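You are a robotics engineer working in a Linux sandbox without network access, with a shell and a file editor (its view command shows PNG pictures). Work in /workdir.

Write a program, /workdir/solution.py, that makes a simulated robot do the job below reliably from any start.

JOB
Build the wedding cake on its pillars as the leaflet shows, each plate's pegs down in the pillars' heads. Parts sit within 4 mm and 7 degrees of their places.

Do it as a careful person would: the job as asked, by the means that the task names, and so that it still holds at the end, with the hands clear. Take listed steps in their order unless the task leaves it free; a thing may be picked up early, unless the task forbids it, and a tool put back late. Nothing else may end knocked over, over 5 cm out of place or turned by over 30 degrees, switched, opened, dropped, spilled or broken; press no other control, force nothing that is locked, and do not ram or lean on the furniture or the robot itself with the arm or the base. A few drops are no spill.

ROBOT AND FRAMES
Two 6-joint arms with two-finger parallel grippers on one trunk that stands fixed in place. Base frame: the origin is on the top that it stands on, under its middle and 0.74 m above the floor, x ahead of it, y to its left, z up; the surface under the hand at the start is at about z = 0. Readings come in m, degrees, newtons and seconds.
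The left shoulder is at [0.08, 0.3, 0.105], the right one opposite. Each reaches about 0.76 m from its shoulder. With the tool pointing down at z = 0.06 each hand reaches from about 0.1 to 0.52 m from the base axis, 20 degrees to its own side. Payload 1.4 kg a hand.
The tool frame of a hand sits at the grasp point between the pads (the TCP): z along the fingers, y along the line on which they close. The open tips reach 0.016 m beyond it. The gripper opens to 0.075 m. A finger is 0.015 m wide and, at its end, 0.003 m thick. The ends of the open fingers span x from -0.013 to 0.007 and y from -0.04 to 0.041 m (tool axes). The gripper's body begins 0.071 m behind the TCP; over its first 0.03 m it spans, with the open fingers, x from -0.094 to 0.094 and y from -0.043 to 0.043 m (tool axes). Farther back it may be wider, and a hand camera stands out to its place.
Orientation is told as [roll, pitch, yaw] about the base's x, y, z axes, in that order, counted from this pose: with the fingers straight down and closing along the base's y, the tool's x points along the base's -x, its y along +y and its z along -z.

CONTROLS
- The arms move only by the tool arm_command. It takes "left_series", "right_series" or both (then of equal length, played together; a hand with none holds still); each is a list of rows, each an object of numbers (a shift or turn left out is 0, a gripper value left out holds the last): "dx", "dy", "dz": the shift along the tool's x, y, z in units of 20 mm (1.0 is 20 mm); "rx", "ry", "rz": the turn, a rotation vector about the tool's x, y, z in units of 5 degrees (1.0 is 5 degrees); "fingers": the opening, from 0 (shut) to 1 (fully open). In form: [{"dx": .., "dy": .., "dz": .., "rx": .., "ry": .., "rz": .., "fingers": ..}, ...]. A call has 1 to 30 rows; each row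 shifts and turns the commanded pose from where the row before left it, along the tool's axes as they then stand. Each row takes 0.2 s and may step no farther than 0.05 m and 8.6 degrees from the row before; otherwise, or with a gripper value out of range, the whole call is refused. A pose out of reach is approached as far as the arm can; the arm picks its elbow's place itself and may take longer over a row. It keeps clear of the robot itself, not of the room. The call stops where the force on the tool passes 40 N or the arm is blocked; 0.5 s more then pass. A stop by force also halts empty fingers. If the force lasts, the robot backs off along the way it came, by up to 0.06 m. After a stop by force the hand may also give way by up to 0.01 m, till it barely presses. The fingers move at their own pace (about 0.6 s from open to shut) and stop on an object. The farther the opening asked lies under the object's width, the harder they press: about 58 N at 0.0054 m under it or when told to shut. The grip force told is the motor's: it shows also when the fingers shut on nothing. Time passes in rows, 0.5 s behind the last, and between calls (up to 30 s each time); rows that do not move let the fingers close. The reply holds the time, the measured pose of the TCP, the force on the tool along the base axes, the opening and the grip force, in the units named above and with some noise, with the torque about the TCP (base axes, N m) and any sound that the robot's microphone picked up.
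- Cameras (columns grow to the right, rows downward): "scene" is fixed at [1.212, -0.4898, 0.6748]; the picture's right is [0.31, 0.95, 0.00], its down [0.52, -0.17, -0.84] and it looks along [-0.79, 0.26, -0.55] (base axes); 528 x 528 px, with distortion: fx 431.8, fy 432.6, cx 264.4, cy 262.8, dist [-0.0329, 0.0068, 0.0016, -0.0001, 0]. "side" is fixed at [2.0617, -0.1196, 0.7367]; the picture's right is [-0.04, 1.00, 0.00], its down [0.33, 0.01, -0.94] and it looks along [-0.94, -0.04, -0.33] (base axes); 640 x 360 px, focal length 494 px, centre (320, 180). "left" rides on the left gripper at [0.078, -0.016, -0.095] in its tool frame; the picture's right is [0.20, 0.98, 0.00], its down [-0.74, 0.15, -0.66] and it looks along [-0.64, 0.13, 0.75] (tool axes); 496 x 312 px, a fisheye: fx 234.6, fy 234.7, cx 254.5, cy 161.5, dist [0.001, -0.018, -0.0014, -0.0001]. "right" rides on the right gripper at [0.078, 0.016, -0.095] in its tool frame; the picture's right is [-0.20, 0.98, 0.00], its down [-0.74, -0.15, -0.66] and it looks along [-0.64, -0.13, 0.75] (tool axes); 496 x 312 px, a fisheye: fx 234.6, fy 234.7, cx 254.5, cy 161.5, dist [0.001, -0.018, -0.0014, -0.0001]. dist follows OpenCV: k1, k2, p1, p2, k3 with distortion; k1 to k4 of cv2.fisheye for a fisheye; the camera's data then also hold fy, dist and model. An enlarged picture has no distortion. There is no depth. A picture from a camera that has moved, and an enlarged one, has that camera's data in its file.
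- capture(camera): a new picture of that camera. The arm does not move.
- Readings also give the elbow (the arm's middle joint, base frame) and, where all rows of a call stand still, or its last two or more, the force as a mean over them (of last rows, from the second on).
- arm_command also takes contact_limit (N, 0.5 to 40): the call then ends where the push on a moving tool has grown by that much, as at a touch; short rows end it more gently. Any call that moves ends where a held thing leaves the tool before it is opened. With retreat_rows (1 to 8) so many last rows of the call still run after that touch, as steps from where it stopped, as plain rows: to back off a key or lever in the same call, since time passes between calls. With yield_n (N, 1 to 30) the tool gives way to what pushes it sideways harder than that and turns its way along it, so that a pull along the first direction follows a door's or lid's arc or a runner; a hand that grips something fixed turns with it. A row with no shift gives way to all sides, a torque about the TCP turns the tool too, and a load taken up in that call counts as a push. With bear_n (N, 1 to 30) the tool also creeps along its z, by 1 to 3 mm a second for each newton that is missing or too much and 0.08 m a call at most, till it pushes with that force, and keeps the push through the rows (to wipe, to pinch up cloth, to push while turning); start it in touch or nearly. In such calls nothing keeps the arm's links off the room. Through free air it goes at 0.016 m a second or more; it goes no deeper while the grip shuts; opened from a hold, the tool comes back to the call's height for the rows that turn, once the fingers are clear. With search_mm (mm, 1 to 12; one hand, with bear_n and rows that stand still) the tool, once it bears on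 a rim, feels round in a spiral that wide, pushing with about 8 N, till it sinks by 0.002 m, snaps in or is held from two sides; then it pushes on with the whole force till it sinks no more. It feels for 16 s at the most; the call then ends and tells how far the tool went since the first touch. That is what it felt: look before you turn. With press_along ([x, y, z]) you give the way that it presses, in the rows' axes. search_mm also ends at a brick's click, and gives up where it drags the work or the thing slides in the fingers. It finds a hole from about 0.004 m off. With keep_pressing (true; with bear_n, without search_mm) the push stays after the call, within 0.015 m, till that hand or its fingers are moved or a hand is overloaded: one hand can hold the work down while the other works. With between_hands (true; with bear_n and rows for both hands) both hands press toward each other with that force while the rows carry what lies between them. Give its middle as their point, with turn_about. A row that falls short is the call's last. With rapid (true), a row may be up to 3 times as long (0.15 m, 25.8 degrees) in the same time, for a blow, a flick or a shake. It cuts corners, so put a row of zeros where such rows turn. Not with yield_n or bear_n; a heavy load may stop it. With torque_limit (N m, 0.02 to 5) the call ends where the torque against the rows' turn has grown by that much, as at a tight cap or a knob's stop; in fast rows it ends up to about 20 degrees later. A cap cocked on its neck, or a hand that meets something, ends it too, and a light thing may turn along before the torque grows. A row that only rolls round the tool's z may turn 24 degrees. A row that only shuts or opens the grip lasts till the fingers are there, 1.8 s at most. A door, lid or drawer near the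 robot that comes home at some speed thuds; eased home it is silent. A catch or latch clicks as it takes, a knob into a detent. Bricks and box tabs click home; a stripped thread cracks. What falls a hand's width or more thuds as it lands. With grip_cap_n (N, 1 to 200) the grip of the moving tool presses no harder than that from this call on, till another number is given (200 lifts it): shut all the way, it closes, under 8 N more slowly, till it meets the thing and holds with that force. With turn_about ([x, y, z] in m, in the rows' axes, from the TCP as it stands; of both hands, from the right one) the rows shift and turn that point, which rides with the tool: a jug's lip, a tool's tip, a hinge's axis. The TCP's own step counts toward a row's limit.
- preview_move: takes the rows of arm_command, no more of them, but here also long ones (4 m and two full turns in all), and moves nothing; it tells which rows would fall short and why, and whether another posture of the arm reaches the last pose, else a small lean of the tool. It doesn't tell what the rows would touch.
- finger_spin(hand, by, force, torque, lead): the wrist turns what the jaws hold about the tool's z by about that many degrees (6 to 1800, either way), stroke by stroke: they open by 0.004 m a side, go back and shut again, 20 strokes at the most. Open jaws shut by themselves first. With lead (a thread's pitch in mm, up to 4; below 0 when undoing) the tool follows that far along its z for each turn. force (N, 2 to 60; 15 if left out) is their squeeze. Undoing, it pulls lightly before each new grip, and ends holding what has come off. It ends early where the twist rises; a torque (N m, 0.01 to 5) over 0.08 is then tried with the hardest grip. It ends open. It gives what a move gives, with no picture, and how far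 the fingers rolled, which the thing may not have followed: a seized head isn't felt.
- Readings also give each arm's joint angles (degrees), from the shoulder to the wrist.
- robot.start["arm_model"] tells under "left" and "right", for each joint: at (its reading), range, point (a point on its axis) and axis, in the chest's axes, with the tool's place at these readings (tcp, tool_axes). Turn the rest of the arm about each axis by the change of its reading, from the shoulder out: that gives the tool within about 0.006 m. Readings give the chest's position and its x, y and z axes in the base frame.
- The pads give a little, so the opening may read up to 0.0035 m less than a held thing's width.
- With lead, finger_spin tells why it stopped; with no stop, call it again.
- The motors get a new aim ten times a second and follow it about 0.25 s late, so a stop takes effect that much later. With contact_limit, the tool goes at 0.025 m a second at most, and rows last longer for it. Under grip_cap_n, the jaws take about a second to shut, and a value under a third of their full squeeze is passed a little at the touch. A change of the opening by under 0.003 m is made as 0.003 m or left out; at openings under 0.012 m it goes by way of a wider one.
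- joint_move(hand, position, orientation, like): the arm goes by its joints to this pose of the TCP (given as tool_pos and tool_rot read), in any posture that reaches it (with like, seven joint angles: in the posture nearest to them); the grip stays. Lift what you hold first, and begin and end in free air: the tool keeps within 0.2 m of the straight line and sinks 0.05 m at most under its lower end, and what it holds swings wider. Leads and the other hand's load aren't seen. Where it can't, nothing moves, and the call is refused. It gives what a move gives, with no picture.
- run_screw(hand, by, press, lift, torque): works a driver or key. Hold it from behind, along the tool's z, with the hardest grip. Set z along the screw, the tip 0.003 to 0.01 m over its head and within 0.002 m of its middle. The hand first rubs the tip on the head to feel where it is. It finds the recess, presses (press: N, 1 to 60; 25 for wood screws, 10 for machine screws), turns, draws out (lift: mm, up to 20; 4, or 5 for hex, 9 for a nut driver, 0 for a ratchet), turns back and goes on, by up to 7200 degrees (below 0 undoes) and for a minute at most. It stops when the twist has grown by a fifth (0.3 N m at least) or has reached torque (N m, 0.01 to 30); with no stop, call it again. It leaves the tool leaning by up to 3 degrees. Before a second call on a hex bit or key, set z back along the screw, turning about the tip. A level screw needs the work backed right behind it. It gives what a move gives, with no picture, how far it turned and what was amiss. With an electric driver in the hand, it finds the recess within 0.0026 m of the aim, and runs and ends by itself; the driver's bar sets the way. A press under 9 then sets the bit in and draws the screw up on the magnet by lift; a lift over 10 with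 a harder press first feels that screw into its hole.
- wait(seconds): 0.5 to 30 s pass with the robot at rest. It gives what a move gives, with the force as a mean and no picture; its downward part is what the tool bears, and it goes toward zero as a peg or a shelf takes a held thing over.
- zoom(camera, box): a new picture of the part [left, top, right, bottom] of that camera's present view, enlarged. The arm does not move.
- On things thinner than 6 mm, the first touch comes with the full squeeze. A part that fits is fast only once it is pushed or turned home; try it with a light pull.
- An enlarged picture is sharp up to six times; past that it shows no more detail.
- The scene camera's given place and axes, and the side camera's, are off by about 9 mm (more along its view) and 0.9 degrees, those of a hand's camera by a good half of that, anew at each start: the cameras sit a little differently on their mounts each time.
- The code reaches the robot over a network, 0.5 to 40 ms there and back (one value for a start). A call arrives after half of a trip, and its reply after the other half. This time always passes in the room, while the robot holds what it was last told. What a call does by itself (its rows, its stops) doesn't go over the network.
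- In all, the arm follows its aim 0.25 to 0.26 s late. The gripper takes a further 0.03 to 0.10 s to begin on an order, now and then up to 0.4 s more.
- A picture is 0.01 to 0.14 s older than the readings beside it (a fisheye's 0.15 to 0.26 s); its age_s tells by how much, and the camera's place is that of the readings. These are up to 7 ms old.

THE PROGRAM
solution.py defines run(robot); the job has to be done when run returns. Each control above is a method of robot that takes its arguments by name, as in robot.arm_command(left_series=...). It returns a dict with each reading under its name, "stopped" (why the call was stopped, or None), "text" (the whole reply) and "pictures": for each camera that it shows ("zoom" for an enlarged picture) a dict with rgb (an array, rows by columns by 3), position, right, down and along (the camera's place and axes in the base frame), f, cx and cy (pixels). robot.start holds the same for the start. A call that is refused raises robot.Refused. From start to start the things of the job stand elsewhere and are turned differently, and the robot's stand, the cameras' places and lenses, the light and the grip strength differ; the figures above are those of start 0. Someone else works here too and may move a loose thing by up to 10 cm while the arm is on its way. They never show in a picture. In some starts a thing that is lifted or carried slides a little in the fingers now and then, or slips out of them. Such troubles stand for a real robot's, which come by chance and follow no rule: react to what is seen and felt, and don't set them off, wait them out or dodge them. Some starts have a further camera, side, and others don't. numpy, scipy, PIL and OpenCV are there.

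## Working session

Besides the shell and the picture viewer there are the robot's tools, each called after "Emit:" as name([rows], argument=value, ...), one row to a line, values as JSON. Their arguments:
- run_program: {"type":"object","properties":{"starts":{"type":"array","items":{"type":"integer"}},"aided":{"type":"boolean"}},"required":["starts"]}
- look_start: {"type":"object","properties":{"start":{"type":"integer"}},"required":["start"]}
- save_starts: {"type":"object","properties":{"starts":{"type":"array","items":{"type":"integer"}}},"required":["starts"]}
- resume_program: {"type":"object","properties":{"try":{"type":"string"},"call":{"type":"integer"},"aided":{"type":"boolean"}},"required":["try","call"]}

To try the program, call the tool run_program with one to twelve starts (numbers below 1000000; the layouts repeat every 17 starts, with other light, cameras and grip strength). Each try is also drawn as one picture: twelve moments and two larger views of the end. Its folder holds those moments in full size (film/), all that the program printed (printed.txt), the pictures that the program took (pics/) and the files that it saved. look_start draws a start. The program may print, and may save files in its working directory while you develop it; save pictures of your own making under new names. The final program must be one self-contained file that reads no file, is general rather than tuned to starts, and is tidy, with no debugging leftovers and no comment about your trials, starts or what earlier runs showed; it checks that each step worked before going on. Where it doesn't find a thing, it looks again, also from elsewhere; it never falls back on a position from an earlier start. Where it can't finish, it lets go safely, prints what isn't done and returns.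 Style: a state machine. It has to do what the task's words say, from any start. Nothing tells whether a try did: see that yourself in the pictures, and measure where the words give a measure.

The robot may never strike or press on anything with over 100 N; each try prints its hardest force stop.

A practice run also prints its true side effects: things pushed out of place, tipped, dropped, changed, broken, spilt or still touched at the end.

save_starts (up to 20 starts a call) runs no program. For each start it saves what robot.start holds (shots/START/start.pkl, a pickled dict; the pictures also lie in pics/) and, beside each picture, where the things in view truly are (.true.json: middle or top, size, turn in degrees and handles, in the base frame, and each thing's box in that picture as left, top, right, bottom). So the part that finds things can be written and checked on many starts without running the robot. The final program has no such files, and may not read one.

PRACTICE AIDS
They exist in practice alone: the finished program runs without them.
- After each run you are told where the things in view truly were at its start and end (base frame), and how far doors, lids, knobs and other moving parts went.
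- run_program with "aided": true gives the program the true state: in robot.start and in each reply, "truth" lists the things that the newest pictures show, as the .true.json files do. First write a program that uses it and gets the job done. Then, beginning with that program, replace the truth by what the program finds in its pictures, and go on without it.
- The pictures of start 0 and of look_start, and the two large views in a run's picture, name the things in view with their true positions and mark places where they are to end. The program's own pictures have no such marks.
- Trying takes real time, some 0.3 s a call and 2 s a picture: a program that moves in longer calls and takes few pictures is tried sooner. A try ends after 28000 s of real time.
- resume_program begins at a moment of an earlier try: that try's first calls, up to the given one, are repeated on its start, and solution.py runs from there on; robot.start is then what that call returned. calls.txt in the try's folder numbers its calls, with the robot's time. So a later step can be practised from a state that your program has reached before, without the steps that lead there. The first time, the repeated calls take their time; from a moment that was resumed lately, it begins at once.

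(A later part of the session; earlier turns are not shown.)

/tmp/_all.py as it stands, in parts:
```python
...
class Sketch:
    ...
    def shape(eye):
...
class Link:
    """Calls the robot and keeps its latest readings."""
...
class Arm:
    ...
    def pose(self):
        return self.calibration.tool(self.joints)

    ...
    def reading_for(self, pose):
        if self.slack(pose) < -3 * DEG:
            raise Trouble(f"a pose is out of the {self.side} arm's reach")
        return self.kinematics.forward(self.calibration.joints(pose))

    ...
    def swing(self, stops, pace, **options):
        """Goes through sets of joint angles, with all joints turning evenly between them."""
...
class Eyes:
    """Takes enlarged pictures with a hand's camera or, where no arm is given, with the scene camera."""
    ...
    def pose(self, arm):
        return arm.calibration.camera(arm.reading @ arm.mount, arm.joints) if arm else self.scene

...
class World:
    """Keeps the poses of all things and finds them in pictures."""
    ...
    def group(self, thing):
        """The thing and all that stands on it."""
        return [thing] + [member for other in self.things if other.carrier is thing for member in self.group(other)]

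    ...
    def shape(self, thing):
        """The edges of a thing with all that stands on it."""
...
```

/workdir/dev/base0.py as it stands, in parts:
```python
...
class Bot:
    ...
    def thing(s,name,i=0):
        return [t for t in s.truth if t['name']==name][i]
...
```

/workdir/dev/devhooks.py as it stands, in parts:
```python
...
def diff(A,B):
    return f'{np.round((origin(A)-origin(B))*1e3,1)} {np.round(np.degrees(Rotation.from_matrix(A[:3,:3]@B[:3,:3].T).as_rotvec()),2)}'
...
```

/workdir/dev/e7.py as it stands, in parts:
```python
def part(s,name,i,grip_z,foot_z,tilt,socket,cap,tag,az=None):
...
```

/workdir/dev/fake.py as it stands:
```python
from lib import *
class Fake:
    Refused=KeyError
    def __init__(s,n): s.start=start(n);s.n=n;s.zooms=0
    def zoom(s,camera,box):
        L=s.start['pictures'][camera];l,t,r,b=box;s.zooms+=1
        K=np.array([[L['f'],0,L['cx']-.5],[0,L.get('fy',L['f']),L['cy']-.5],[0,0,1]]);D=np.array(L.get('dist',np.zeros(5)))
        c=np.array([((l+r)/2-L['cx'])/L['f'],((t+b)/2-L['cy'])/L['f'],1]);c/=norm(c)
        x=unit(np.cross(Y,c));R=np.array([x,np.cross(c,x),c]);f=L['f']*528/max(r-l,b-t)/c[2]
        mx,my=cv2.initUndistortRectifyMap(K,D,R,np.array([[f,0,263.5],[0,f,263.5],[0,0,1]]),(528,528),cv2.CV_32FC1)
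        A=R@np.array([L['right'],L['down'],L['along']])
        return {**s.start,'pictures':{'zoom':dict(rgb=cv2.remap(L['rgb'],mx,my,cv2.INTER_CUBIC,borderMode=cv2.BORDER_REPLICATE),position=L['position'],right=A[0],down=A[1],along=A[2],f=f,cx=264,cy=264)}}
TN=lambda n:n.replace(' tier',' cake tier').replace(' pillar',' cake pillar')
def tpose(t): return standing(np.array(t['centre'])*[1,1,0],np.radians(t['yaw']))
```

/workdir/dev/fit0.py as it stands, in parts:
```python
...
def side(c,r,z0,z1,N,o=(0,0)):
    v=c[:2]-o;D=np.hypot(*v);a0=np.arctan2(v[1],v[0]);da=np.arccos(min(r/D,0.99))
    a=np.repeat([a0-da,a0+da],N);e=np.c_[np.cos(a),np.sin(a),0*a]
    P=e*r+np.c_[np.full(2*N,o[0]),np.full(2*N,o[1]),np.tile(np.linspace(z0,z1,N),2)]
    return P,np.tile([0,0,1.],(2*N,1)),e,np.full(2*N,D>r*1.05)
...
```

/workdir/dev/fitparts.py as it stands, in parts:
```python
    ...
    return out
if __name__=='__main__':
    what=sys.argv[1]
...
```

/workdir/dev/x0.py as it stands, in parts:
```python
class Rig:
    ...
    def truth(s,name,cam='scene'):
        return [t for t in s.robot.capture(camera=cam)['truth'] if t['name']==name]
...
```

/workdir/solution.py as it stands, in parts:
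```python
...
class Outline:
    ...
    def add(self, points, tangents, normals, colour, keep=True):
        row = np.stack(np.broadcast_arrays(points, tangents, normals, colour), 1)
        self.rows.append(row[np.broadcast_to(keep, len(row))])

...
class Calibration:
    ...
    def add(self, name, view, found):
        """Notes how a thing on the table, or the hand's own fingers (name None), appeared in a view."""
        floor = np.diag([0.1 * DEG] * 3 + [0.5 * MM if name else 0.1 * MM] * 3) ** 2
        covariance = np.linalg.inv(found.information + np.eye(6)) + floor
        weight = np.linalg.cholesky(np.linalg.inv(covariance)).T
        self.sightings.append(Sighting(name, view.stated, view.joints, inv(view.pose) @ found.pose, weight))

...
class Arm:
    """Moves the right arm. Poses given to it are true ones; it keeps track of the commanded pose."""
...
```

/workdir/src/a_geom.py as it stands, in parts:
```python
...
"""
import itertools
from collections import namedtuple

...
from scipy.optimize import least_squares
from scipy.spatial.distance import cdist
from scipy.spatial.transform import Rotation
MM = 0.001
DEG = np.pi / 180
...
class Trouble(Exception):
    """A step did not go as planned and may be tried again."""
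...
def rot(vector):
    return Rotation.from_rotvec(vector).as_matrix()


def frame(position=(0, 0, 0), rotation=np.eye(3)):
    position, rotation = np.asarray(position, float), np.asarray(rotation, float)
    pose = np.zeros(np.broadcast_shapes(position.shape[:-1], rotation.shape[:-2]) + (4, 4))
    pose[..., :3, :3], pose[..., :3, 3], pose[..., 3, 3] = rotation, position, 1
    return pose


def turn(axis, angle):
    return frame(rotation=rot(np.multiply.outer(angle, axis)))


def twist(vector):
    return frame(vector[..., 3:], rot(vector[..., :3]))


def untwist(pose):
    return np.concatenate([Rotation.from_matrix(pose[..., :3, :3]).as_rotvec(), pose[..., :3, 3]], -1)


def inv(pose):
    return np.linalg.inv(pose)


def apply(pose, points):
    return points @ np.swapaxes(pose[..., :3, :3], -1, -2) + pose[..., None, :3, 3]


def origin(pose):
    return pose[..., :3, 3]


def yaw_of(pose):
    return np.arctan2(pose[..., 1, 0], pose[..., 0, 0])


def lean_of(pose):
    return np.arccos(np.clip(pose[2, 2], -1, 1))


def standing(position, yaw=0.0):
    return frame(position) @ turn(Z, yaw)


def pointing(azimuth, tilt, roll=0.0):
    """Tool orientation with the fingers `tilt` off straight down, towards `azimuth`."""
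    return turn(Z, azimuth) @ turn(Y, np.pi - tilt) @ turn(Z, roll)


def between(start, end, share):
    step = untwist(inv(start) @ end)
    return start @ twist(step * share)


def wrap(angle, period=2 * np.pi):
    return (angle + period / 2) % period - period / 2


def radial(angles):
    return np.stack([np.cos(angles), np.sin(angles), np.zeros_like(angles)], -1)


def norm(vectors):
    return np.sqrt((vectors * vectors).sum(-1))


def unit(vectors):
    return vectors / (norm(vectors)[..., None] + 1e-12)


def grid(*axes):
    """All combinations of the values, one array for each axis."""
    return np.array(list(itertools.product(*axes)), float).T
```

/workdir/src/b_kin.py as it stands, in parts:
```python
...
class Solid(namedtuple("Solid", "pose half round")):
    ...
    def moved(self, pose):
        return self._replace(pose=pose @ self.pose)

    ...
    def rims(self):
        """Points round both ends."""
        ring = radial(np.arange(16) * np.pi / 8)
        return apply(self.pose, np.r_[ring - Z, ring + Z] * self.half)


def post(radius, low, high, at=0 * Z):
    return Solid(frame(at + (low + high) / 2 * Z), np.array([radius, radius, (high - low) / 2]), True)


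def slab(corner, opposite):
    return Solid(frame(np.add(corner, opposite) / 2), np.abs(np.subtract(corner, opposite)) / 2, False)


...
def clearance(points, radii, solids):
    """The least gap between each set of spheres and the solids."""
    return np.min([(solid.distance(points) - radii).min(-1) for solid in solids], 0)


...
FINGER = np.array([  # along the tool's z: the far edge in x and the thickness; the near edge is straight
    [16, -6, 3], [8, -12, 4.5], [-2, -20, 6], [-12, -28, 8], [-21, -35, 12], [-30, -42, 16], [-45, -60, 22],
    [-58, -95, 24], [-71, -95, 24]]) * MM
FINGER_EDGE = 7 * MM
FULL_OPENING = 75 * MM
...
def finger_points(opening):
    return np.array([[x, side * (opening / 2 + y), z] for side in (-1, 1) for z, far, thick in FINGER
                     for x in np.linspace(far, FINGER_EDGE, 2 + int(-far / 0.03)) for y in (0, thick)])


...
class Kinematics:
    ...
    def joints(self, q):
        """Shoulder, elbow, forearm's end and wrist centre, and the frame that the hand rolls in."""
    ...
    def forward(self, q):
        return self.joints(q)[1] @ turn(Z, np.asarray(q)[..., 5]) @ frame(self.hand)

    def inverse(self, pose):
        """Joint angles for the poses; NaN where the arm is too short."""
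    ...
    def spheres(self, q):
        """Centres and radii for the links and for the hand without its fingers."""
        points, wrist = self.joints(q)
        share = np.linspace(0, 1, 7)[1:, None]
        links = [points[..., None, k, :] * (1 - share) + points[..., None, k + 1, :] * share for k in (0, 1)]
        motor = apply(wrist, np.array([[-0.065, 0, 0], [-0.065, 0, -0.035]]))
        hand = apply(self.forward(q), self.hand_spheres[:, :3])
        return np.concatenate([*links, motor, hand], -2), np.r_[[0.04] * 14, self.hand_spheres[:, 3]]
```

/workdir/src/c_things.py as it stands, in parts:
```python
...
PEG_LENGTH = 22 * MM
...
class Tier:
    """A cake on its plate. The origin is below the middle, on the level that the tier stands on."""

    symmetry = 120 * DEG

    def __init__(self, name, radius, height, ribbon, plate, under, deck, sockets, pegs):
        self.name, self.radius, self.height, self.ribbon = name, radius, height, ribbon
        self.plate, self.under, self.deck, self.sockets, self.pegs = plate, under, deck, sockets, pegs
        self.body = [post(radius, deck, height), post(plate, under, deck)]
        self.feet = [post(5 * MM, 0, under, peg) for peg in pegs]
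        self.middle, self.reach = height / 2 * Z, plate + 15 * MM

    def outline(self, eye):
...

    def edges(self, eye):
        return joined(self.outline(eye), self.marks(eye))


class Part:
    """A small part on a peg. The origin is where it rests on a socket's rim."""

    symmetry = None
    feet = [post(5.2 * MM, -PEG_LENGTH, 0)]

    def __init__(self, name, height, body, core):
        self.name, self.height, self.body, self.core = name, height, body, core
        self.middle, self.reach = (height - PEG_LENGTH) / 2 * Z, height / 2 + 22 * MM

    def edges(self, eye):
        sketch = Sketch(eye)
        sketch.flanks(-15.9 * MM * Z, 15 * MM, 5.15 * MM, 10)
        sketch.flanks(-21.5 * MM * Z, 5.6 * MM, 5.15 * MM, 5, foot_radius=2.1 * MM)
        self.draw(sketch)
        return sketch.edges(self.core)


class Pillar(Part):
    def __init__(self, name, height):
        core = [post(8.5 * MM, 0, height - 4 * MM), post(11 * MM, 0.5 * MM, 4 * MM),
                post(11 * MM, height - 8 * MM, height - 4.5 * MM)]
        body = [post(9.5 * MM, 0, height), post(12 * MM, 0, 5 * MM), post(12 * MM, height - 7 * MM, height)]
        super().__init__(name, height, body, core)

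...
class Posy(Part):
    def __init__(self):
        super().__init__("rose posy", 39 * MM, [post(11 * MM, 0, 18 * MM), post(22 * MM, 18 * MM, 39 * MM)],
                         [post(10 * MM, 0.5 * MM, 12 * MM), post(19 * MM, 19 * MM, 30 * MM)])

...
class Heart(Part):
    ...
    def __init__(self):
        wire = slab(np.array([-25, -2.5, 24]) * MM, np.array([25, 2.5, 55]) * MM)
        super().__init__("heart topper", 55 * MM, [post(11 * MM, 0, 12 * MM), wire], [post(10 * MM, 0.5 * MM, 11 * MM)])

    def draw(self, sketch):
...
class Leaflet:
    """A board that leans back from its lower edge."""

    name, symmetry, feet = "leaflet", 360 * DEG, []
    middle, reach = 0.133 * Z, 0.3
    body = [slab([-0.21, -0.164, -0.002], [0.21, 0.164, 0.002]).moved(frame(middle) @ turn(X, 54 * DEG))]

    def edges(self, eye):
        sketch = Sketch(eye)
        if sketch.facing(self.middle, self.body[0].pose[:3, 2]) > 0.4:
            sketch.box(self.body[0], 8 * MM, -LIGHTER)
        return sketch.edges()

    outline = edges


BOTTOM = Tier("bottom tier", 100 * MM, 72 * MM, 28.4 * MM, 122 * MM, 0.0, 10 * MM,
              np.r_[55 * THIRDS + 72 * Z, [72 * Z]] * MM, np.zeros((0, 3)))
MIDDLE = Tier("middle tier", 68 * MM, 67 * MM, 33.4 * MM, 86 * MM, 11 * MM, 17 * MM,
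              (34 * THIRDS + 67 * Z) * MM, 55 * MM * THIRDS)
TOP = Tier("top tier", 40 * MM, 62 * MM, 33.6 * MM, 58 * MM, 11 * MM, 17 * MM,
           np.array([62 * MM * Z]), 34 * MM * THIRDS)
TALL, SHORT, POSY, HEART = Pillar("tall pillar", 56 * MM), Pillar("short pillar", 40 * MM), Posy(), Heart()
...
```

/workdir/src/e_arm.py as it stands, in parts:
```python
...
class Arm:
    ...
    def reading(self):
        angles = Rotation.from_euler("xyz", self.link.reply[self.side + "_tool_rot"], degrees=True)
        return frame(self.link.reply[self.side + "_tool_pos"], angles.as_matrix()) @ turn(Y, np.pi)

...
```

```bash
cd /workdir; python3 - <<'EOF'
s=open('src/c_things.py').read()
a=s.index('    middle, reach = 0.133 * Z');b=s.index('    def edges',a)
s=s[:a]+'''    middle, reach = np.array([0, -0.02, 0.133]), 0.28
    body = [slab([-0.21, 0, -0.002], [0.21, 0.301, 0]).moved(frame([0, -0.0965, 0.003]) @ turn(X, 60 * DEG))]

'''+s[b:]
s=s.replace('''    def __init__(self, name, height, body, core):
        self.name, self.height, self.body, self.core = name, height, body, core
''','''    def __init__(self, name, height, body, core, hold):
        self.name, self.height, self.body, self.core, self.hold = name, height, body, core, hold
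''')
s=s.replace('''class Part:
''','''Hold = namedtuple("Hold", "height depth width force")      # depth: how far before the TCP the part's axis is


class Part:
''')
s=s.replace("super().__init__(name, height, body, core)","super().__init__(name, height, body, core, Hold(height - 8 * MM, 0, 24 * MM, 20))")
s=s.replace("post(19 * MM, 19 * MM, 30 * MM)])","post(19 * MM, 19 * MM, 30 * MM)],\n                         Hold(31 * MM, 0, 44 * MM, 10))")
s=s.replace('''[post(11 * MM, 0, 12 * MM), wire], [post(10 * MM, 0.5 * MM, 11 * MM)])''','''[post(11 * MM, 0, 12 * MM), wire],
                         [post(10 * MM, 0.5 * MM, 11 * MM)], Hold(13 * MM, 9 * MM, 22 * MM, 20))''')
s=s.replace('''    symmetry = None
    feet''','''    symmetry, depth = None, PEG_LENGTH
    feet''')
s=s.replace('''    symmetry = 120 * DEG
''','''    symmetry, depth = 120 * DEG, 11 * MM
''')
open('src/c_things.py','w').write(s)
s=open('src/b_kin.py').read()
s=s.replace("""        share = np.linspace(0, 1, 7)[1:, None]
        links = [points[..., None, k, :] * (1 - share) + points[..., None, k + 1, :] * share for k in (0, 1)]
""","""        shares = np.linspace(0.6, 1, 3)[:, None], np.linspace(0.2, 1, 6)[:, None]
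        links = [points[..., None, k, :] * (1 - share) + points[..., None, k + 1, :] * share
                 for k, share in enumerate(shares)]
""").replace("[0.04] * 14","[0.04] * 11")
open('src/b_kin.py','w').write(s)
s=open('src/a_geom.py').read()
s=s.replace("from scipy.spatial.distance","from scipy.sparse.csgraph import dijkstra\nfrom scipy.spatial.distance")
s=s.replace('''def between(start, end, share):
    step = untwist(inv(start) @ end)
    return start @ twist(step * share)
''','''def raised(pose, height):
    return frame(np.multiply.outer(height, Z)) @ pose


def apart(pose, other):
    """The distance and the angle between two poses."""
    step = untwist(inv(pose) @ other)
    return norm(step[3:]), norm(step[:3])
''')
s=s.replace("import itertools\n","import enum\nimport itertools\n")
open('src/a_geom.py','w').write(s)
EOF
cat > src/h_pilot.py <<'EOF'


# ---------------------------------------------------------------- finding room for an arm

class Pilot:
    """Rates an arm's poses by the room round them, and finds clear ways between them."""

    PARKED = np.radians([0, -20, 70, 65, 90, 0])
    EFFORT = np.array([2, 2, 1.5, 1, 0.7, 0.4])
    LOOSE_THINGS = slab([-2, -2, -1], [2, 2, 0.09])

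    def __init__(self, world, arm, other):
        self.world, self.arm, self.other = world, arm, other

    def load(self):
        return [thing for thing in self.world.things if thing.carrier is self.arm]

    def obstacles(self, without=()):
        return [World.MAST] + self.other.solids() + self.world.solids([*without, *self.load()])

    def gaps(self, q, solids, opening):
        """The room round the arm, the fingers and their load at each set of joint angles."""
        points = [finger_points(opening)] + [solid.moved(thing.local).rims() for thing in self.load()
                                             for solid in thing.kind.body + thing.kind.feet]
        points = apply(self.arm.calibration.tool(q), np.concatenate(points))
        return np.minimum(clearance(*self.arm.calibration.spheres(q), solids), clearance(points, 0, solids))

    def rate(self, paths, opening, work=(), without=(), room=20 * MM):
        """The cost of each row of tool poses; the fingers may come close to the things in `work`."""
        q = self.arm.calibration.joints(paths)
        slack = self.arm.kinematics.slack(q).min(-1)
        costs, ok = np.full(slack.shape, np.inf), slack > 3 * DEG
        if ok.any():
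            q, slack = q[ok], slack[ok]
            body = clearance(*self.arm.calibration.spheres(q), [World.TABLE] + self.obstacles(without))
            fingers = clearance(apply(paths[ok], finger_points(opening)), 0, self.obstacles([*work, *without]))
            gap = np.minimum(body, 2 * fingers).min(-1)
            wrist = norm(q[:, 0, 4:] - [np.pi / 2, 0])
            cost = np.maximum(room / np.maximum(gap, 1e-4), 1) + np.maximum(15 * DEG / slack, 1) / 2 + 0.3 * wrist
            costs[ok] = np.where(gap > 3 * MM, cost, np.inf)
        return costs

    def waypoints(self, start, goal):
        """Sets of joint angles above the direct way; a load keeps the tilt it would have on that way."""
        level = any(isinstance(thing.kind, Tier) for thing in self.load())
        share, rise, out, nod = grid(np.linspace(0, 1, 4), (0, 0.05, 0.1, 0.17), (-0.07, 0, 0.07),
                                     (0,) if level else (0, 25 * DEG))
        q = start + share[:, None] * (goal - start)
        poses = self.arm.calibration.tool(q)
        nods = rot(-nod[:, None] * radial(q[:, 0] + np.pi / 2))
        q = self.arm.calibration.joints(frame(origin(poses) + rise[:, None] * Z + out[:, None] * radial(q[:, 0]),
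                                              nods @ poses[:, :3, :3]))
        return q[self.arm.kinematics.slack(q) > 3 * DEG]

    def route(self, goal, opening):
        """The shortest way to the joint angles, with as much room as can be had."""
        solids, start = [World.TABLE] + self.obstacles(), self.arm.joints
        nodes = np.r_[[start, goal], self.waypoints(start, goal)]
        gaps = self.gaps(nodes, solids, opening)
        for room in (60 * MM, 30 * MM, 12 * MM):
            lengths = cdist(nodes * self.EFFORT, nodes * self.EFFORT) + 0.1
            lengths[:, 2:][:, gaps[2:] < room] = np.inf
            needed, clear = np.minimum(gaps, room) - 4 * MM, set()
            for _ in range(120):
                before, way = dijkstra(lengths, indices=0, return_predecessors=True)[1], [1]
                if before[1] < 0:
                    break
                while way[0]:
                    way.insert(0, before[way[0]])
                for a, b in set(zip(way, way[1:])) - clear:
                    share = np.linspace(0, 1, 8 + int(8 * lengths[a, b]))
                    along = self.gaps(nodes[a] + share[:, None] * (nodes[b] - nodes[a]), solids, opening)
                    if (along < needed[a] + share ** 2 * (3 - 2 * share) * (needed[b] - needed[a])).any():
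                        lengths[a, b] = np.inf
                        break
                    clear.add((a, b))
                else:
                    return list(nodes[way[1:]])
        raise Trouble(f"there is no clear way for the {self.arm.side} arm")

    def go(self, pose, opening=None):
        self.travel(self.arm.kinematics.inverse(self.arm.reading_for(pose)), opening)

    def travel(self, goal, opening=None):
        stops = self.route(goal, max(self.arm.opening, opening or 0))
        self.arm.swing(stops, 20 * MM if self.load() else 35 * MM, opening=opening)

    def park(self):
        if np.abs(self.arm.joints - self.PARKED).max() > 5 * DEG:
            self.travel(self.PARKED)

    def lookouts(self, centre, count):
        """Postures, as unlike each other as can be, from which the hand's camera sees a point."""
        ahead = centre - self.arm.kinematics.foot
        aside, tilt, roll, bearing, distance = grid(range(-50, 51, 20), (15, 35, 55, 75), range(-80, 81, 40),
                                                    (-30, 0, 30), (0.21, 0.27))
        turned = pointing(np.arctan2(ahead[1], ahead[0]) + aside * DEG, tilt * DEG, roll * DEG)
        sight = unit(np.c_[np.tan(bearing * DEG), 0 * bearing - 0.3, 0 * bearing + 1]) * distance[:, None]
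        poses = frame(centre - origin(turned @ self.arm.mount @ frame(sight))) @ turned
        q = self.arm.calibration.joints(poses)
        q = q[(self.arm.kinematics.slack(q) > 8 * DEG) & (origin(poses @ self.arm.mount)[:, 2] - centre[2] > distance / 2)]
        q = q[self.gaps(q, [self.LOOSE_THINGS] + self.obstacles(), FULL_OPENING) > 50 * MM] if len(q) else q
        if not len(q):
            raise Trouble(f"the {self.arm.side} hand's camera cannot get a view")
        chosen = [q[norm(q - np.median(q, 0)).argmin()]]
        while len(chosen) < count:
            chosen.append(q[cdist(q * self.EFFORT, chosen * self.EFFORT).min(1).argmax()])
        tour = [chosen.pop(0)]
        while chosen:
            tour.append(chosen.pop(norm((chosen - tour[-1]) * self.EFFORT).argmin()))
        return tour
EOF
cat > src/i_plans.py <<'EOF'


# ---------------------------------------------------------------- choosing grips

Step = namedtuple("Step", "kind carrier seat")      # seat: the place in the carrier's frame
Pick = namedtuple("Pick", "cost pilot thing grip")  # grip: the tool's pose in the thing's frame

SPARE_OPENING = 14 * MM     # how much wider than a small part the fingers open
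RIM_OPENING = 24 * MM       # the opening round a plate that is held level
FINGER_TIP = FINGER[0, 0]


def seats(step, thing):
    """The poses that a thing may end in, in its carrier's frame, and what speaks against each."""
    if isinstance(step.kind, Tier):
        turns = np.arange(3) * step.kind.symmetry
        return frame(step.seat) @ turn(Z, turns), 0.5 * (turns > 0)
    turns = np.arange(0, 360, 10) * DEG
    askew = np.abs(wrap(turns, step.kind.symmetry)) if step.kind.symmetry else 0 * turns
    return frame(step.seat) @ turn(Z, turns), 2 * np.minimum(askew, 0.3)


def best_seat(pilot, step, thing, grip):
    """The cost and the pose of the seat that a thing is best set into with this grip."""
    places, penalties = seats(step, thing)
    tools = step.carrier.pose @ places @ grip
    paths = raised(tools[:, None], np.array([0, 0.5, 1]) * (step.kind.depth + 40 * MM))
    if isinstance(step.kind, Tier):
        costs = pilot.rate(np.concatenate([paths, tools[:, None] @ frame([-50 * MM * Z])], 1), RIM_OPENING,
                           without=[thing])
    else:
        costs = pilot.rate(paths, step.kind.hold.width + SPARE_OPENING, [step.carrier], [thing])
    costs += penalties
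    return costs.min(), places[costs.argmin()]


def plan_pick(pilots, step, things):
    """Chooses the arm, the part and the grip for a step with a small part."""
    hold, picks = step.kind.hold, []
    headings = np.arange(0, 360, 10) * DEG
    if step.kind.symmetry:
        headings = headings[np.abs(wrap(headings, step.kind.symmetry)) < 25 * DEG]
    for pilot, tilt in itertools.product(pilots, np.arange(20, 61, 10) * DEG):
        grips = frame(hold.height * Z) @ pointing(headings, tilt) @ frame(-hold.depth * Z)
        costs = np.array([pilot.rate(raised((thing.pose @ grips)[:, None], np.array([0, 0.035, 0.07])),
                                     hold.width + SPARE_OPENING, [thing.carrier], [thing]) for thing in things])
        which, heading = np.unravel_index(costs.argmin(), costs.shape)
        cost = costs.min() + best_seat(pilot, step, things[which], grips[heading])[0] + 0.5 * abs(tilt - 35 * DEG)
        picks.append(Pick(cost, pilot, things[which], grips[heading]))
    return cheapest(picks, f"no grip on the {step.kind.name} can be reached")


def cheapest(options, complaint):
    best = min(options, key=lambda option: option[0])
    if not np.isfinite(best[0]):
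        raise Trouble(complaint)
    return best


def pinch_opening(slope):
    return 8 * MM + 15 * MM * np.sin(slope)


def pinch_grip(tier, slope, roll, skew):
    """The tool's pose with one fingertip under the plate of a tier on the table and one at the cake."""
    turned, opening = pointing(0, np.pi / 2 - slope, roll), pinch_opening(slope)
    up = np.sign(turned[2, 1])
    corners = apply(turned, np.array([[x, up * opening / 2, FINGER_TIP] for x in (FINGER[0, 1], FINGER_EDGE)]))
    position = -(tier.radius - 1 * MM) * radial(skew) - corners[(corners @ radial(skew)).argmax()]
    position[2] = 1.5 * MM - origin(turned @ frame([0, -up * (opening / 2 + FINGER[0, 2]), FINGER_TIP]))[2]
    return frame(position) @ turned


def lifting(tools, ahead, rise, shares):
    """Poses on which a pinched tier is lifted while the hand comes level."""
    heading, slope = unit(tools[..., :3, 2] * [1, 1, 0]), np.arcsin(-tools[..., 2:3, 2])
    way = [frame(origin(tools) + share * rise * Z + share ** 2 * ahead * heading,
                 rot(np.cross(heading, Z) * slope * share) @ tools[..., :3, :3]) for share in shares]
    return np.stack(way, -3)


def backed(tools, by):
    """The poses drawn back level along the fingers' heading."""
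    return frame(-by * unit(tools[..., :3, 2] * [1, 1, 0])) @ tools


def plan_pinch(pilot, thing):
    """Chooses how to pinch a tier on the table, as flat as there is room for, and how to lift it."""
    options = []
    for slope in np.arange(25, 46, 5) * DEG:
        for roll, skew in itertools.product((-90 * DEG, 90 * DEG), np.radians([-25, 0, 25])):
            tools = standing(origin(thing.pose), np.arange(-120, 121, 4) * DEG) @ pinch_grip(thing.kind, slope, roll, skew)
            before = backed(tools, 22 * MM)
            costs = pilot.rate(np.stack([tools, before, raised(before, 0.04), raised(before, 0.09)], 1),
                               pinch_opening(slope), [thing], room=12 * MM)
            costs += 8 * (slope - 25 * DEG) + 0.5 * abs(skew)
            options += [(costs[i], tools[i]) for i in costs.argsort()[:2] if np.isfinite(costs[i])]
    plans = [(np.inf,)]
    for cost, tool in sorted(options, key=lambda option: option[0])[:12]:
        ahead, rise = grid((0, 0.04, 0.08, 0.12), (0.13, 0.17, 0.21, 0.25))
        paths = lifting(tool, ahead[:, None], rise[:, None], np.linspace(0.2, 1, 5))
        costs = pilot.rate(paths, 6 * MM, without=[thing], room=12 * MM) + 8 * ahead + 6 * rise
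        plans.append((cost + costs.min(), inv(thing.pose) @ tool, ahead[costs.argmin()], rise[costs.argmin()]))
    return cheapest(plans, f"the {thing.kind.name}'s plate cannot be reached")[1:]


def level_grip(tier, heading, roll):
    """The tool's pose with the plate of a tier between its level fingers."""
    centre = frame((tier.under + tier.deck) / 2 * Z)
    return centre @ pointing(heading, np.pi / 2, roll) @ frame(-(tier.radius + 4 * MM + FINGER_TIP) * Z)


def plan_handover(giver, taker, step, thing):
    """Chooses where the held tier is handed over, and the taker's grip, which suits its seat."""
    given, near = inv(thing.local), (origin(thing.pose) + origin(step.carrier.pose)) / 2
    x, y, z, yaw = grid(np.arange(0.4, 0.66, 0.05), np.arange(-0.3, 0.11, 0.05), (0.17, 0.22, 0.27, 0.32),
                        np.arange(0, 360, 15) * DEG)
    places = standing(np.c_[x, y, z], yaw)
    room = clearance(apply(places, thing.kind.body[1].rims()), 0, giver.world.solids([thing]))
    costs = giver.rate(np.stack([places @ given, places @ given @ frame(-50 * MM * Z)], 1), RIM_OPENING, room=40 * MM)
    costs += 4 * norm(origin(places) - near) + np.where(room > 45 * MM, 0, np.inf)
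    kept = costs.argsort()[:300]
    places, costs, plans = places[kept], costs[kept], [(np.inf,)]
    for heading, roll in itertools.product(np.arange(0, 360, 10) * DEG, (-90 * DEG, 90 * DEG)):
        grip = level_grip(thing.kind, heading, roll)
        if unit(origin(grip)[:2]) @ unit(origin(given)[:2]) < np.cos(100 * DEG):
            seating = best_seat(taker, step, thing, grip)[0]
            if np.isfinite(seating):
                paths = np.stack([places @ grip, places @ grip @ frame(-50 * MM * Z)], 1)
                total = costs + seating + taker.rate(paths, RIM_OPENING, without=[thing], room=40 * MM)
                plans.append((total.min(), places[total.argmin()], grip))
    return cheapest(plans, f"there is no place to hand the {thing.kind.name} over")[1:]
EOF
cat > dev/t15.py <<'EOF'
from fake import *
import time
def setq(L,arm,q):
    T=arm.kinematics.forward(q);L.reply={**L.reply,arm.side+'_tool_pos':origin(T),arm.side+'_tool_rot':Rotation.from_matrix((T@turn(Y,-np.pi))[:3,:3]).as_euler('xyz',degrees=True)};arm.command=arm.reading
def world(n,seed=None):
    R=Fake(n);L=Link(R);arms=[Arm(L,s) for s in('right','left')];W=World(Eyes(L,arms));t=truth(n)
    for th in W.things[:6]: th.put(tpose(t[TN(th.kind.name)][0]))
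    if seed is not None:
        rng=np.random.default_rng(seed);th=W.things[rng.integers(5)];P=th.pose
        while 1:
            th.put(frame(rng.uniform(.04,.1)*radial(np.array(rng.uniform(0,7))))@P@turn(Z,rng.uniform(-.3,.3)))
            b=th.solids()[-1];pts=b.rims() if b.round else apply(b.pose,(grid([-1,-.5,0,.5,1],[-1,0,1],[-1,1]).T*b.half))
            if clearance(pts,0,W.solids(W.group(th))+[World.MAST,post(.07,0,1,np.array([.06,-.3,0]))])>.005 and (pts[:,0]+pts[:,1]).max()<.49: break
        print('moved',th.kind.name,diff(th.pose,P))
    for a in arms: setq(L,a,Pilot.PARKED)
    return L,arms,W,[Pilot(W,*arms),Pilot(W,*arms[::-1])]
def steps(W):
    b,m,t=W.tiers
    return [Step(POSY,b,BOTTOM.sockets[3])]+[Step(TALL,b,s) for s in BOTTOM.sockets[:3]]+[Step(MIDDLE,b,(BOTTOM.height+TALL.height-MIDDLE.under)*Z)]+[Step(SHORT,m,s) for s in MIDDLE.sockets]+[Step(TOP,m,(MIDDLE.height+SHORT.height-TOP.under)*Z),Step(HEART,t,TOP.sockets[0])]
def hd(T): return np.degrees(np.arctan2(T[1,2],T[0,2])).round()
def sim(n,seed=None):
    L,arms,W,P=world(n,seed);t0=time.time();o=[]
    def go(p,T,w=.03):
        q=p.arm.calibration.joints(T) if T.shape==(4,4) else T;r=p.route(q,w);setq(L,p.arm,q);return len(r)
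    for st in steps(W):
      try:
        if isinstance(st.kind,Tier):
            th=[x for x in W.tiers if x.kind is st.kind][0];G,ah,ri=plan_pinch(P[0],th);T=th.pose@G
            q=arms[0].calibration.joints(T);gap=clearance(*arms[0].calibration.spheres(q),P[0].obstacles()+[World.TABLE])
            k=[go(P[0],raised(backed(T,.022),.09))]
            E=lifting(T,ah,ri,[1])[0];setq(L,arms[0],arms[0].calibration.joints(E));th.carrier=arms[0];th.local=inv(level_grip(st.kind,np.arctan2(G[1,2],G[0,2]),np.sign(G[2,1])*np.sign(pointing(0,1.5,1.5)[2,1])*np.pi/2))
            H,G2=plan_handover(P[0],P[1],st,th);k+=[go(P[0],H@inv(th.local)),go(P[1],H@G2@frame(-.05*Z))];setq(L,arms[1],arms[1].calibration.joints(H@G2));setq(L,arms[0],arms[0].calibration.joints(arms[0].pose@frame(-.05*Z)));hr=hd(arms[0].pose);th.put(H,arms[1]);k+=[go(P[0],Pilot.PARKED)]
            c,S=best_seat(P[1],st,th,G2);k+=[go(P[1],raised(st.carrier.pose@S@G2,.05))];th.carrier,th.local=st.carrier,S;setq(L,arms[1],arms[1].calibration.joints(th.pose@G2@frame(-.05*Z)));k+=[go(P[1],Pilot.PARKED)]
            o.append(f'\n   {st.kind.name} e{np.degrees(np.arcsin(-T[2,2])):.0f} h{hd(T)} gap{gap*1e3:.0f} lift{ah},{ri} at{origin(H).round(2)} {hr} {hd(H@G2)} seat {c:.1f} {np.degrees(yaw_of(S)):.0f} h{hd(th.pose@G2)} up{G2[2,1]:.0f} {k} ')
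        else:
            pk=plan_pick(P,st,[x for x in W.parts if x.kind is st.kind and isinstance(x.carrier.kind,Block)]);p=pk.pilot;th=pk.thing;k=[go(p,raised(th.pose@pk.grip,.07))]
            th.carrier,th.local=p.arm,inv(pk.grip);c,S=best_seat(p,st,th,pk.grip);k+=[go(p,raised(st.carrier.pose@S@pk.grip,.062))];th.carrier,th.local=st.carrier,S;k+=[go(p,Pilot.PARKED)]
            o.append(f'{st.kind.name[0]}:{p.arm.side[0]}{180-np.degrees(lean_of(pk.grip)):.0f}/{pk.cost:.1f}/{sum(k)}'+(f' yaw{np.degrees(yaw_of(S)):.0f}' if st.kind is HEART else ''))
      except Trouble as e: o.append(f'FAIL {st.kind.name} {e}');break
    print(n,f'{time.time()-t0:.0f}s',*o,flush=True)
if __name__=='__main__':
    for a in sys.argv[1:]: sim(*map(int,a.split(':')))
EOF
cd dev; export OMP_NUM_THREADS=1; (python3 t15.py 0 1 2 3 4 5 6 7 8 > /tmp/a.txt 2>&1 & python3 t15.py 9 10 11 12 13 14 15 16 >/tmp/b.txt 2>&1; wait); cat /tmp/a.txt /tmp/b.txt
```

```text
Traceback (most recent call last):
  File "/workdir/dev/t15.py", line 42, in <module>
    for a in sys.argv[1:]: sim(*map(int,a.split(':')))
                           ~~~^^^^^^^^^^^^^^^^^^^^^^^^
  File "/workdir/dev/t15.py", line 36, in sim
    pk=plan_pick(P,st,[x for x in W.parts if x.kind is st.kind and isinstance(x.carrier.kind,Block)]);p=pk.pilot;th=pk.thing;k=[go(p,raised(th.pose@pk.grip,.07))]
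  File "/tmp/_all.py", line 1156, in plan_pick
    costs = np.array([pilot.rate(raised((thing.pose @ grips)[:, None], np.array([0, 0.035, 0.07])),
                      ~~~~~~~~~~^^^^^^^^^^^^^^^^^^^^^^^^^^^^^^^^^^^^^^^^^^^^^^^^^^^^^^^^^^^^^^^^^^^
  File "/tmp/_all.py", line 1030, in rate
    q = self.arm.calibration.joints(paths)
  File "/tmp/_all.py", line 698, in joints
    q = self.kinematics.inverse(inv(self.base) @ pose)
  File "/tmp/_all.py", line 240, in inverse
    m = turn(Z, -turret) @ pose
        ~~~~^^^^^^^^^^^^
  File "/tmp/_all.py", line 43, in turn
    return frame(rotation=rot(np.multiply.outer(angle, axis)))
                          ~~~^^^^^^^^^^^^^^^^^^^^^^^^^^^^^^^^
  File "/tmp/_all.py", line 32, in rot
    return Rotation.from_rotvec(vector).as_matrix()
           ~~~~~~~~~~~~~~~~~~~~^^^^^^^^
  File "scipy/spatial/transform/_rotation.pyx", line 1280, in scipy.spatial.transform._rotation.Rotation.from_rotvec
ValueError: Expected `rot_vec` to have shape (3,) or (N, 3), got (36, 3, 3)
Traceback (most recent call last):
  File "/workdir/dev/t15.py", line 42, in <module>
    for a in sys.argv[1:]: sim(*map(int,a.split(':')))
                           ~~~^^^^^^^^^^^^^^^^^^^^^^^^
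  File "/workdir/dev/t15.py", line 36, in sim
    pk=plan_pick(P,st,[x for x in W.parts if x.kind is st.kind and isinstance(x.carrier.kind,Block)]);p=pk.pilot;th=pk.thing;k=[go(p,raised(th.pose@pk.grip,.07))]
  File "/tmp/_all.py", line 1156, in plan_pick
    costs = np.array([pilot.rate(raised((thing.pose @ grips)[:, None], np.array([0, 0.035, 0.07])),
                      ~~~~~~~~~~^^^^^^^^^^^^^^^^^^^^^^^^^^^^^^^^^^^^^^^^^^^^^^^^^^^^^^^^^^^^^^^^^^^
  File "/tmp/_all.py", line 1030, in rate
    q = self.arm.calibration.joints(paths)
  File "/tmp/_all.py", line 698, in joints
    q = self.kinematics.inverse(inv(self.base) @ pose)
  File "/tmp/_all.py", line 240, in inverse
    m = turn(Z, -turret) @ pose
        ~~~~^^^^^^^^^^^^
  File "/tmp/_all.py", line 43, in turn
    return frame(rotation=rot(np.multiply.outer(angle, axis)))
                          ~~~^^^^^^^^^^^^^^^^^^^^^^^^^^^^^^^^
  File "/tmp/_all.py", line 32, in rot
    return Rotation.from_rotvec(vector).as_matrix()
           ~~~~~~~~~~~~~~~~~~~~^^^^^^^^
  File "scipy/spatial/transform/_rotation.pyx", line 1280, in scipy.spatial.transform._rotation.Rotation.from_rotvec
ValueError: Expected `rot_vec` to have shape (3,) or (N, 3), got (36, 3, 3)
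```

```bash
cd /workdir; python3 - <<'EOF'
s=open('src/a_geom.py').read()
s=s.replace("""    return Rotation.from_rotvec(vector).as_matrix()
""","""    return Rotation.from_rotvec(np.reshape(vector, (-1, 3))).as_matrix().reshape(np.shape(vector) + (3,))
""")
open('src/a_geom.py','w').write(s)
EOF
wc -l src/*; cd dev; export OMP_NUM_THREADS=1; (python3 t15.py 0 1 2 3 4 5 6 7 8 > /tmp/a.txt 2>&1 & python3 t15.py 9 10 11 12 13 14 15 16 >/tmp/b.txt 2>&1; wait); cat /tmp/a.txt /tmp/b.txt | tail -60
```

```text
  112 src/a_geom.py
  163 src/b_kin.py
   96 src/c_shapes.py
  163 src/c_things.py
  126 src/d_vision.py
  175 src/e_arm.py
   45 src/f_eyes.py
  120 src/g_world.py
  111 src/h_pilot.py
  132 src/i_plans.py
 1243 total
0 21s r:l40/3.1/4 t:r30/3.1/4 t:r30/3.1/4 t:r30/3.1/4 
   middle tier e35 h52.0 gap11 lift0.0,0.13 at[ 0.55 -0.25  0.17] 19.0 -85.0 seat 2.4 0 h-57.0 up1 [1, 1, 1, 2, 2, 2]  s:r40/3.1/5 s:r40/3.1/4 s:r40/3.1/4 
   top tier e35 h-4.0 gap11 lift0.0,0.17 at[ 0.45 -0.2   0.27] 45.0 -100.0 seat 2.5 120 h-27.0 up-1 [2, 2, 1, 2, 2, 2]  h:r50/4.0/5 yaw170
1 20s r:r30/3.1/4 t:r30/3.1/5 t:r30/3.1/4 t:l30/3.1/3 
   middle tier e35 h48.0 gap11 lift0.0,0.13 at[ 0.5  -0.1   0.17] 58.0 -80.0 seat 2.4 0 h-100.0 up1 [1, 1, 1, 2, 2, 1]  s:r40/3.1/4 s:r40/3.1/4 s:r40/3.1/4 
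   top tier e35 h-16.0 gap16 lift0.0,0.21 at[ 0.45 -0.25  0.27] 42.0 -85.0 seat 2.5 120 h-30.0 up-1 [1, 1, 1, 2, 1, 2]  h:r50/3.8/5 yaw180
2 19s r:l40/3.1/3 t:r30/3.1/5 t:r30/3.1/4 t:l40/3.1/3 
   middle tier e35 h48.0 gap12 lift0.0,0.13 at[ 0.55 -0.2   0.17] 49.0 -95.0 seat 2.1 0 h-92.0 up1 [1, 1, 1, 2, 1, 1]  s:r40/3.1/4 s:r40/3.1/4 s:r40/3.1/4 
   top tier e35 h-32.0 gap10 lift0.0,0.13 at[ 0.45 -0.15  0.27] 53.0 -85.0 seat 2.5 120 h-22.0 up-1 [1, 2, 1, 2, 2, 2]  h:r50/4.2/5 yaw150
3 15s r:r30/3.1/4 t:r30/3.1/5 t:r30/3.1/4 t:l30/3.1/3 
   middle tier e35 h52.0 gap11 lift0.0,0.13 at[ 0.55 -0.2   0.17] 25.0 -85.0 seat 2.5 0 h-55.0 up1 [1, 1, 1, 2, 3, 2]  s:r40/3.1/4 s:r40/3.1/5 s:r40/3.1/4 FAIL top tier the top tier's plate cannot be reached
4 13s r:l40/3.1/3 t:r30/3.1/4 t:r30/3.1/4 t:l40/3.1/3 
   middle tier e40 h-12.0 gap15 lift0.0,0.13 at[ 0.6  -0.15  0.17] 33.0 -70.0 seat 3.1 0 h-104.0 up1 [1, 1, 1, 2, 2, 1]  s:r40/3.1/4 s:r40/3.1/5 s:r40/3.1/4 FAIL top tier the top tier's plate cannot be reached
5 14s r:r30/3.1/4 t:r30/3.1/5 t:r30/3.1/4 t:l40/3.1/3 
   middle tier e35 h40.0 gap13 lift0.0,0.13 at[ 0.55 -0.2   0.17] 48.0 -80.0 seat 2.1 0 h-98.0 up-1 [1, 1, 1, 2, 2, 1]  s:r40/3.1/4 s:r40/3.1/4 s:r40/3.1/4 FAIL top tier the top tier's plate cannot be reached
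6 14s r:r30/3.1/4 t:r30/3.1/4 t:r30/3.1/4 t:r30/3.1/4 
   middle tier e35 h48.0 gap11 lift0.0,0.13 at[ 0.55 -0.2   0.17] 28.0 -75.0 seat 2.3 0 h-50.0 up1 [1, 1, 1, 2, 2, 2]  s:r40/3.1/4 s:r40/3.1/4 s:r40/3.1/4 FAIL top tier the top tier's plate cannot be reached
7 19s r:r30/3.1/4 t:r30/3.1/5 t:r30/3.1/4 t:l40/3.1/3 
   middle tier e35 h48.0 gap8 lift0.0,0.13 at[ 0.5  -0.2   0.17] 45.0 -95.0 seat 2.0 0 h-88.0 up-1 [1, 1, 1, 2, 1, 1]  s:r40/3.1/4 s:r40/3.1/4 s:r40/3.1/4 
   top tier e45 h0.0 gap20 lift0.0,0.17 at[ 0.5  -0.3   0.27] 8.0 -100.0 seat 2.2 0 h-108.0 up1 [1, 2, 1, 2, 1, 1]  h:r50/4.2/6 yaw-100
8 19s r:r30/3.1/4 t:r30/3.1/4 t:r30/3.1/4 t:l40/3.1/3 
   middle tier e30 h32.0 gap17 lift0.0,0.13 at[ 0.55 -0.25  0.17] 24.0 -95.0 seat 2.1 0 h-97.0 up1 [1, 1, 1, 2, 1, 1]  s:r40/3.1/4 s:r40/3.1/4 s:r40/3.1/4 
   top tier e35 h-24.0 gap14 lift0.0,0.17 at[ 0.45 -0.25  0.27] 40.0 -80.0 seat 2.5 120 h-37.0 up-1 [2, 2, 1, 2, 2, 2]  h:r50/4.2/5 yaw150
9 20s r:r30/3.1/3 t:r30/3.1/5 t:r30/3.1/4 t:l30/3.1/3 
   middle tier e35 h52.0 gap12 lift0.0,0.13 at[ 0.55 -0.2   0.17] 18.0 -85.0 seat 2.5 0 h-59.0 up-1 [1, 1, 1, 2, 2, 1]  s:r40/3.1/4 s:r40/3.1/4 s:r40/3.1/5 
   top tier e25 h-40.0 gap9 lift0.0,0.13 at[ 0.5  -0.2   0.27] 41.0 -85.0 seat 2.5 120 h-29.0 up-1 [2, 2, 1, 2, 2, 2]  h:r50/4.1/4 yaw170
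10 18s r:r30/3.1/4 t:r30/3.1/5 t:r30/3.1/4 t:r30/3.1/4 
   middle tier e35 h40.0 gap11 lift0.0,0.13 at[ 0.55 -0.2   0.17] 37.0 -95.0 seat 2.3 0 h-97.0 up1 [1, 1, 1, 2, 1, 1]  s:r40/3.1/4 s:r40/3.1/4 s:r40/3.1/4 
   top tier e45 h-76.0 gap19 lift0.12,0.13 at[ 0.5  -0.25  0.27] 43.0 -105.0 seat 3.5 120 h-107.0 up1 [1, 1, 1, 2, 1, 1]  h:r50/3.9/5 yaw170
11 21s r:r30/3.1/4 t:r30/3.1/5 t:r30/3.1/4 t:r30/3.1/3 
   middle tier e40 h0.0 gap9 lift0.0,0.13 at[ 0.5  -0.1   0.17] 59.0 -85.0 seat 3.1 120 h-27.0 up-1 [1, 2, 1, 2, 2, 2]  s:r40/3.1/4 s:r40/3.1/4 s:r40/3.1/4 
   top tier e25 h-24.0 gap9 lift0.0,0.13 at[ 0.5  -0.25  0.27] 40.0 -85.0 seat 2.0 0 h-27.0 up-1 [1, 2, 1, 2, 2, 2]  h:r50/3.8/5 yaw170
12 21s r:r30/3.1/4 t:r30/3.1/5 t:l40/3.1/4 t:r30/3.1/4 
   middle tier e25 h44.0 gap9 lift0.0,0.13 at[ 0.5  -0.2   0.17] 47.0 -95.0 seat 2.1 0 h-90.0 up-1 [1, 1, 1, 2, 1, 1]  s:r40/3.1/4 s:r40/3.1/5 s:r40/3.1/4 
   top tier e35 h-44.0 gap24 lift0.0,0.21 at[ 0.5  -0.25  0.27] 35.0 -80.0 seat 2.5 120 h-30.0 up-1 [1, 1, 1, 2, 1, 2]  h:r50/3.8/5 yaw170
13 19s r:r30/3.1/4 t:r30/3.1/5 t:r30/3.1/4 t:l30/3.1/3 
   middle tier e35 h52.0 gap11 lift0.0,0.13 at[ 0.55 -0.2   0.17] 48.0 -95.0 seat 2.4 0 h-96.0 up1 [1, 1, 1, 2, 1, 1]  s:r40/3.1/5 s:r40/3.1/4 s:r40/3.2/4 
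   top tier e30 h12.0 gap17 lift0.0,0.17 at[ 0.45 -0.15  0.27] 56.0 -100.0 seat 2.5 120 h-26.0 up-1 [1, 2, 1, 2, 2, 2]  h:r50/3.6/5 yaw180
14 20s r:l30/3.1/3 t:r30/3.1/5 t:r30/3.1/4 t:l30/3.1/3 
   middle tier e35 h48.0 gap12 lift0.0,0.13 at[ 0.5  -0.15  0.17] 52.0 -95.0 seat 2.1 0 h-86.0 up-1 [1, 1, 1, 2, 1, 1]  s:r40/3.1/4 s:r40/3.1/4 s:r40/3.1/4 
   top tier e25 h-36.0 gap9 lift0.0,0.13 at[ 0.5  -0.2   0.27] 36.0 -95.0 seat 2.5 120 h-26.0 up-1 [1, 2, 1, 2, 2, 2]  h:r50/4.1/5 yaw150
15 20s r:r30/3.1/4 t:r30/3.1/5 t:r30/3.1/4 t:l40/3.1/3 
   middle tier e35 h44.0 gap14 lift0.0,0.13 at[ 0.5  -0.2   0.17] 44.0 -95.0 seat 2.1 0 h-100.0 up1 [1, 1, 1, 2, 2, 1]  s:r40/3.1/4 s:r40/3.2/4 s:r40/3.2/4 
   top tier e45 h-40.0 gap6 lift0.0,0.25 at[ 0.45 -0.2   0.27] 42.0 -85.0 seat 2.5 120 h-30.0 up-1 [2, 1, 1, 2, 2, 2]  h:r50/3.9/5 yaw150
16 19s r:l40/3.1/4 t:r30/3.0/5 t:r30/3.1/4 t:r30/3.1/4 
   middle tier e35 h48.0 gap11 lift0.0,0.13 at[ 0.55 -0.2   0.17] 42.0 -95.0 seat 2.3 0 h-93.0 up1 [1, 1, 1, 2, 2, 1]  s:r40/3.1/4 s:r40/3.1/4 s:r40/3.1/5 
   top tier e35 h-28.0 gap14 lift0.0,0.17 at[ 0.5  -0.25  0.27] 32.0 -85.0 seat 2.5 120 h-23.0 up-1 [2, 2, 1, 2, 2, 2]  h:r50/4.0/4 yaw170
```

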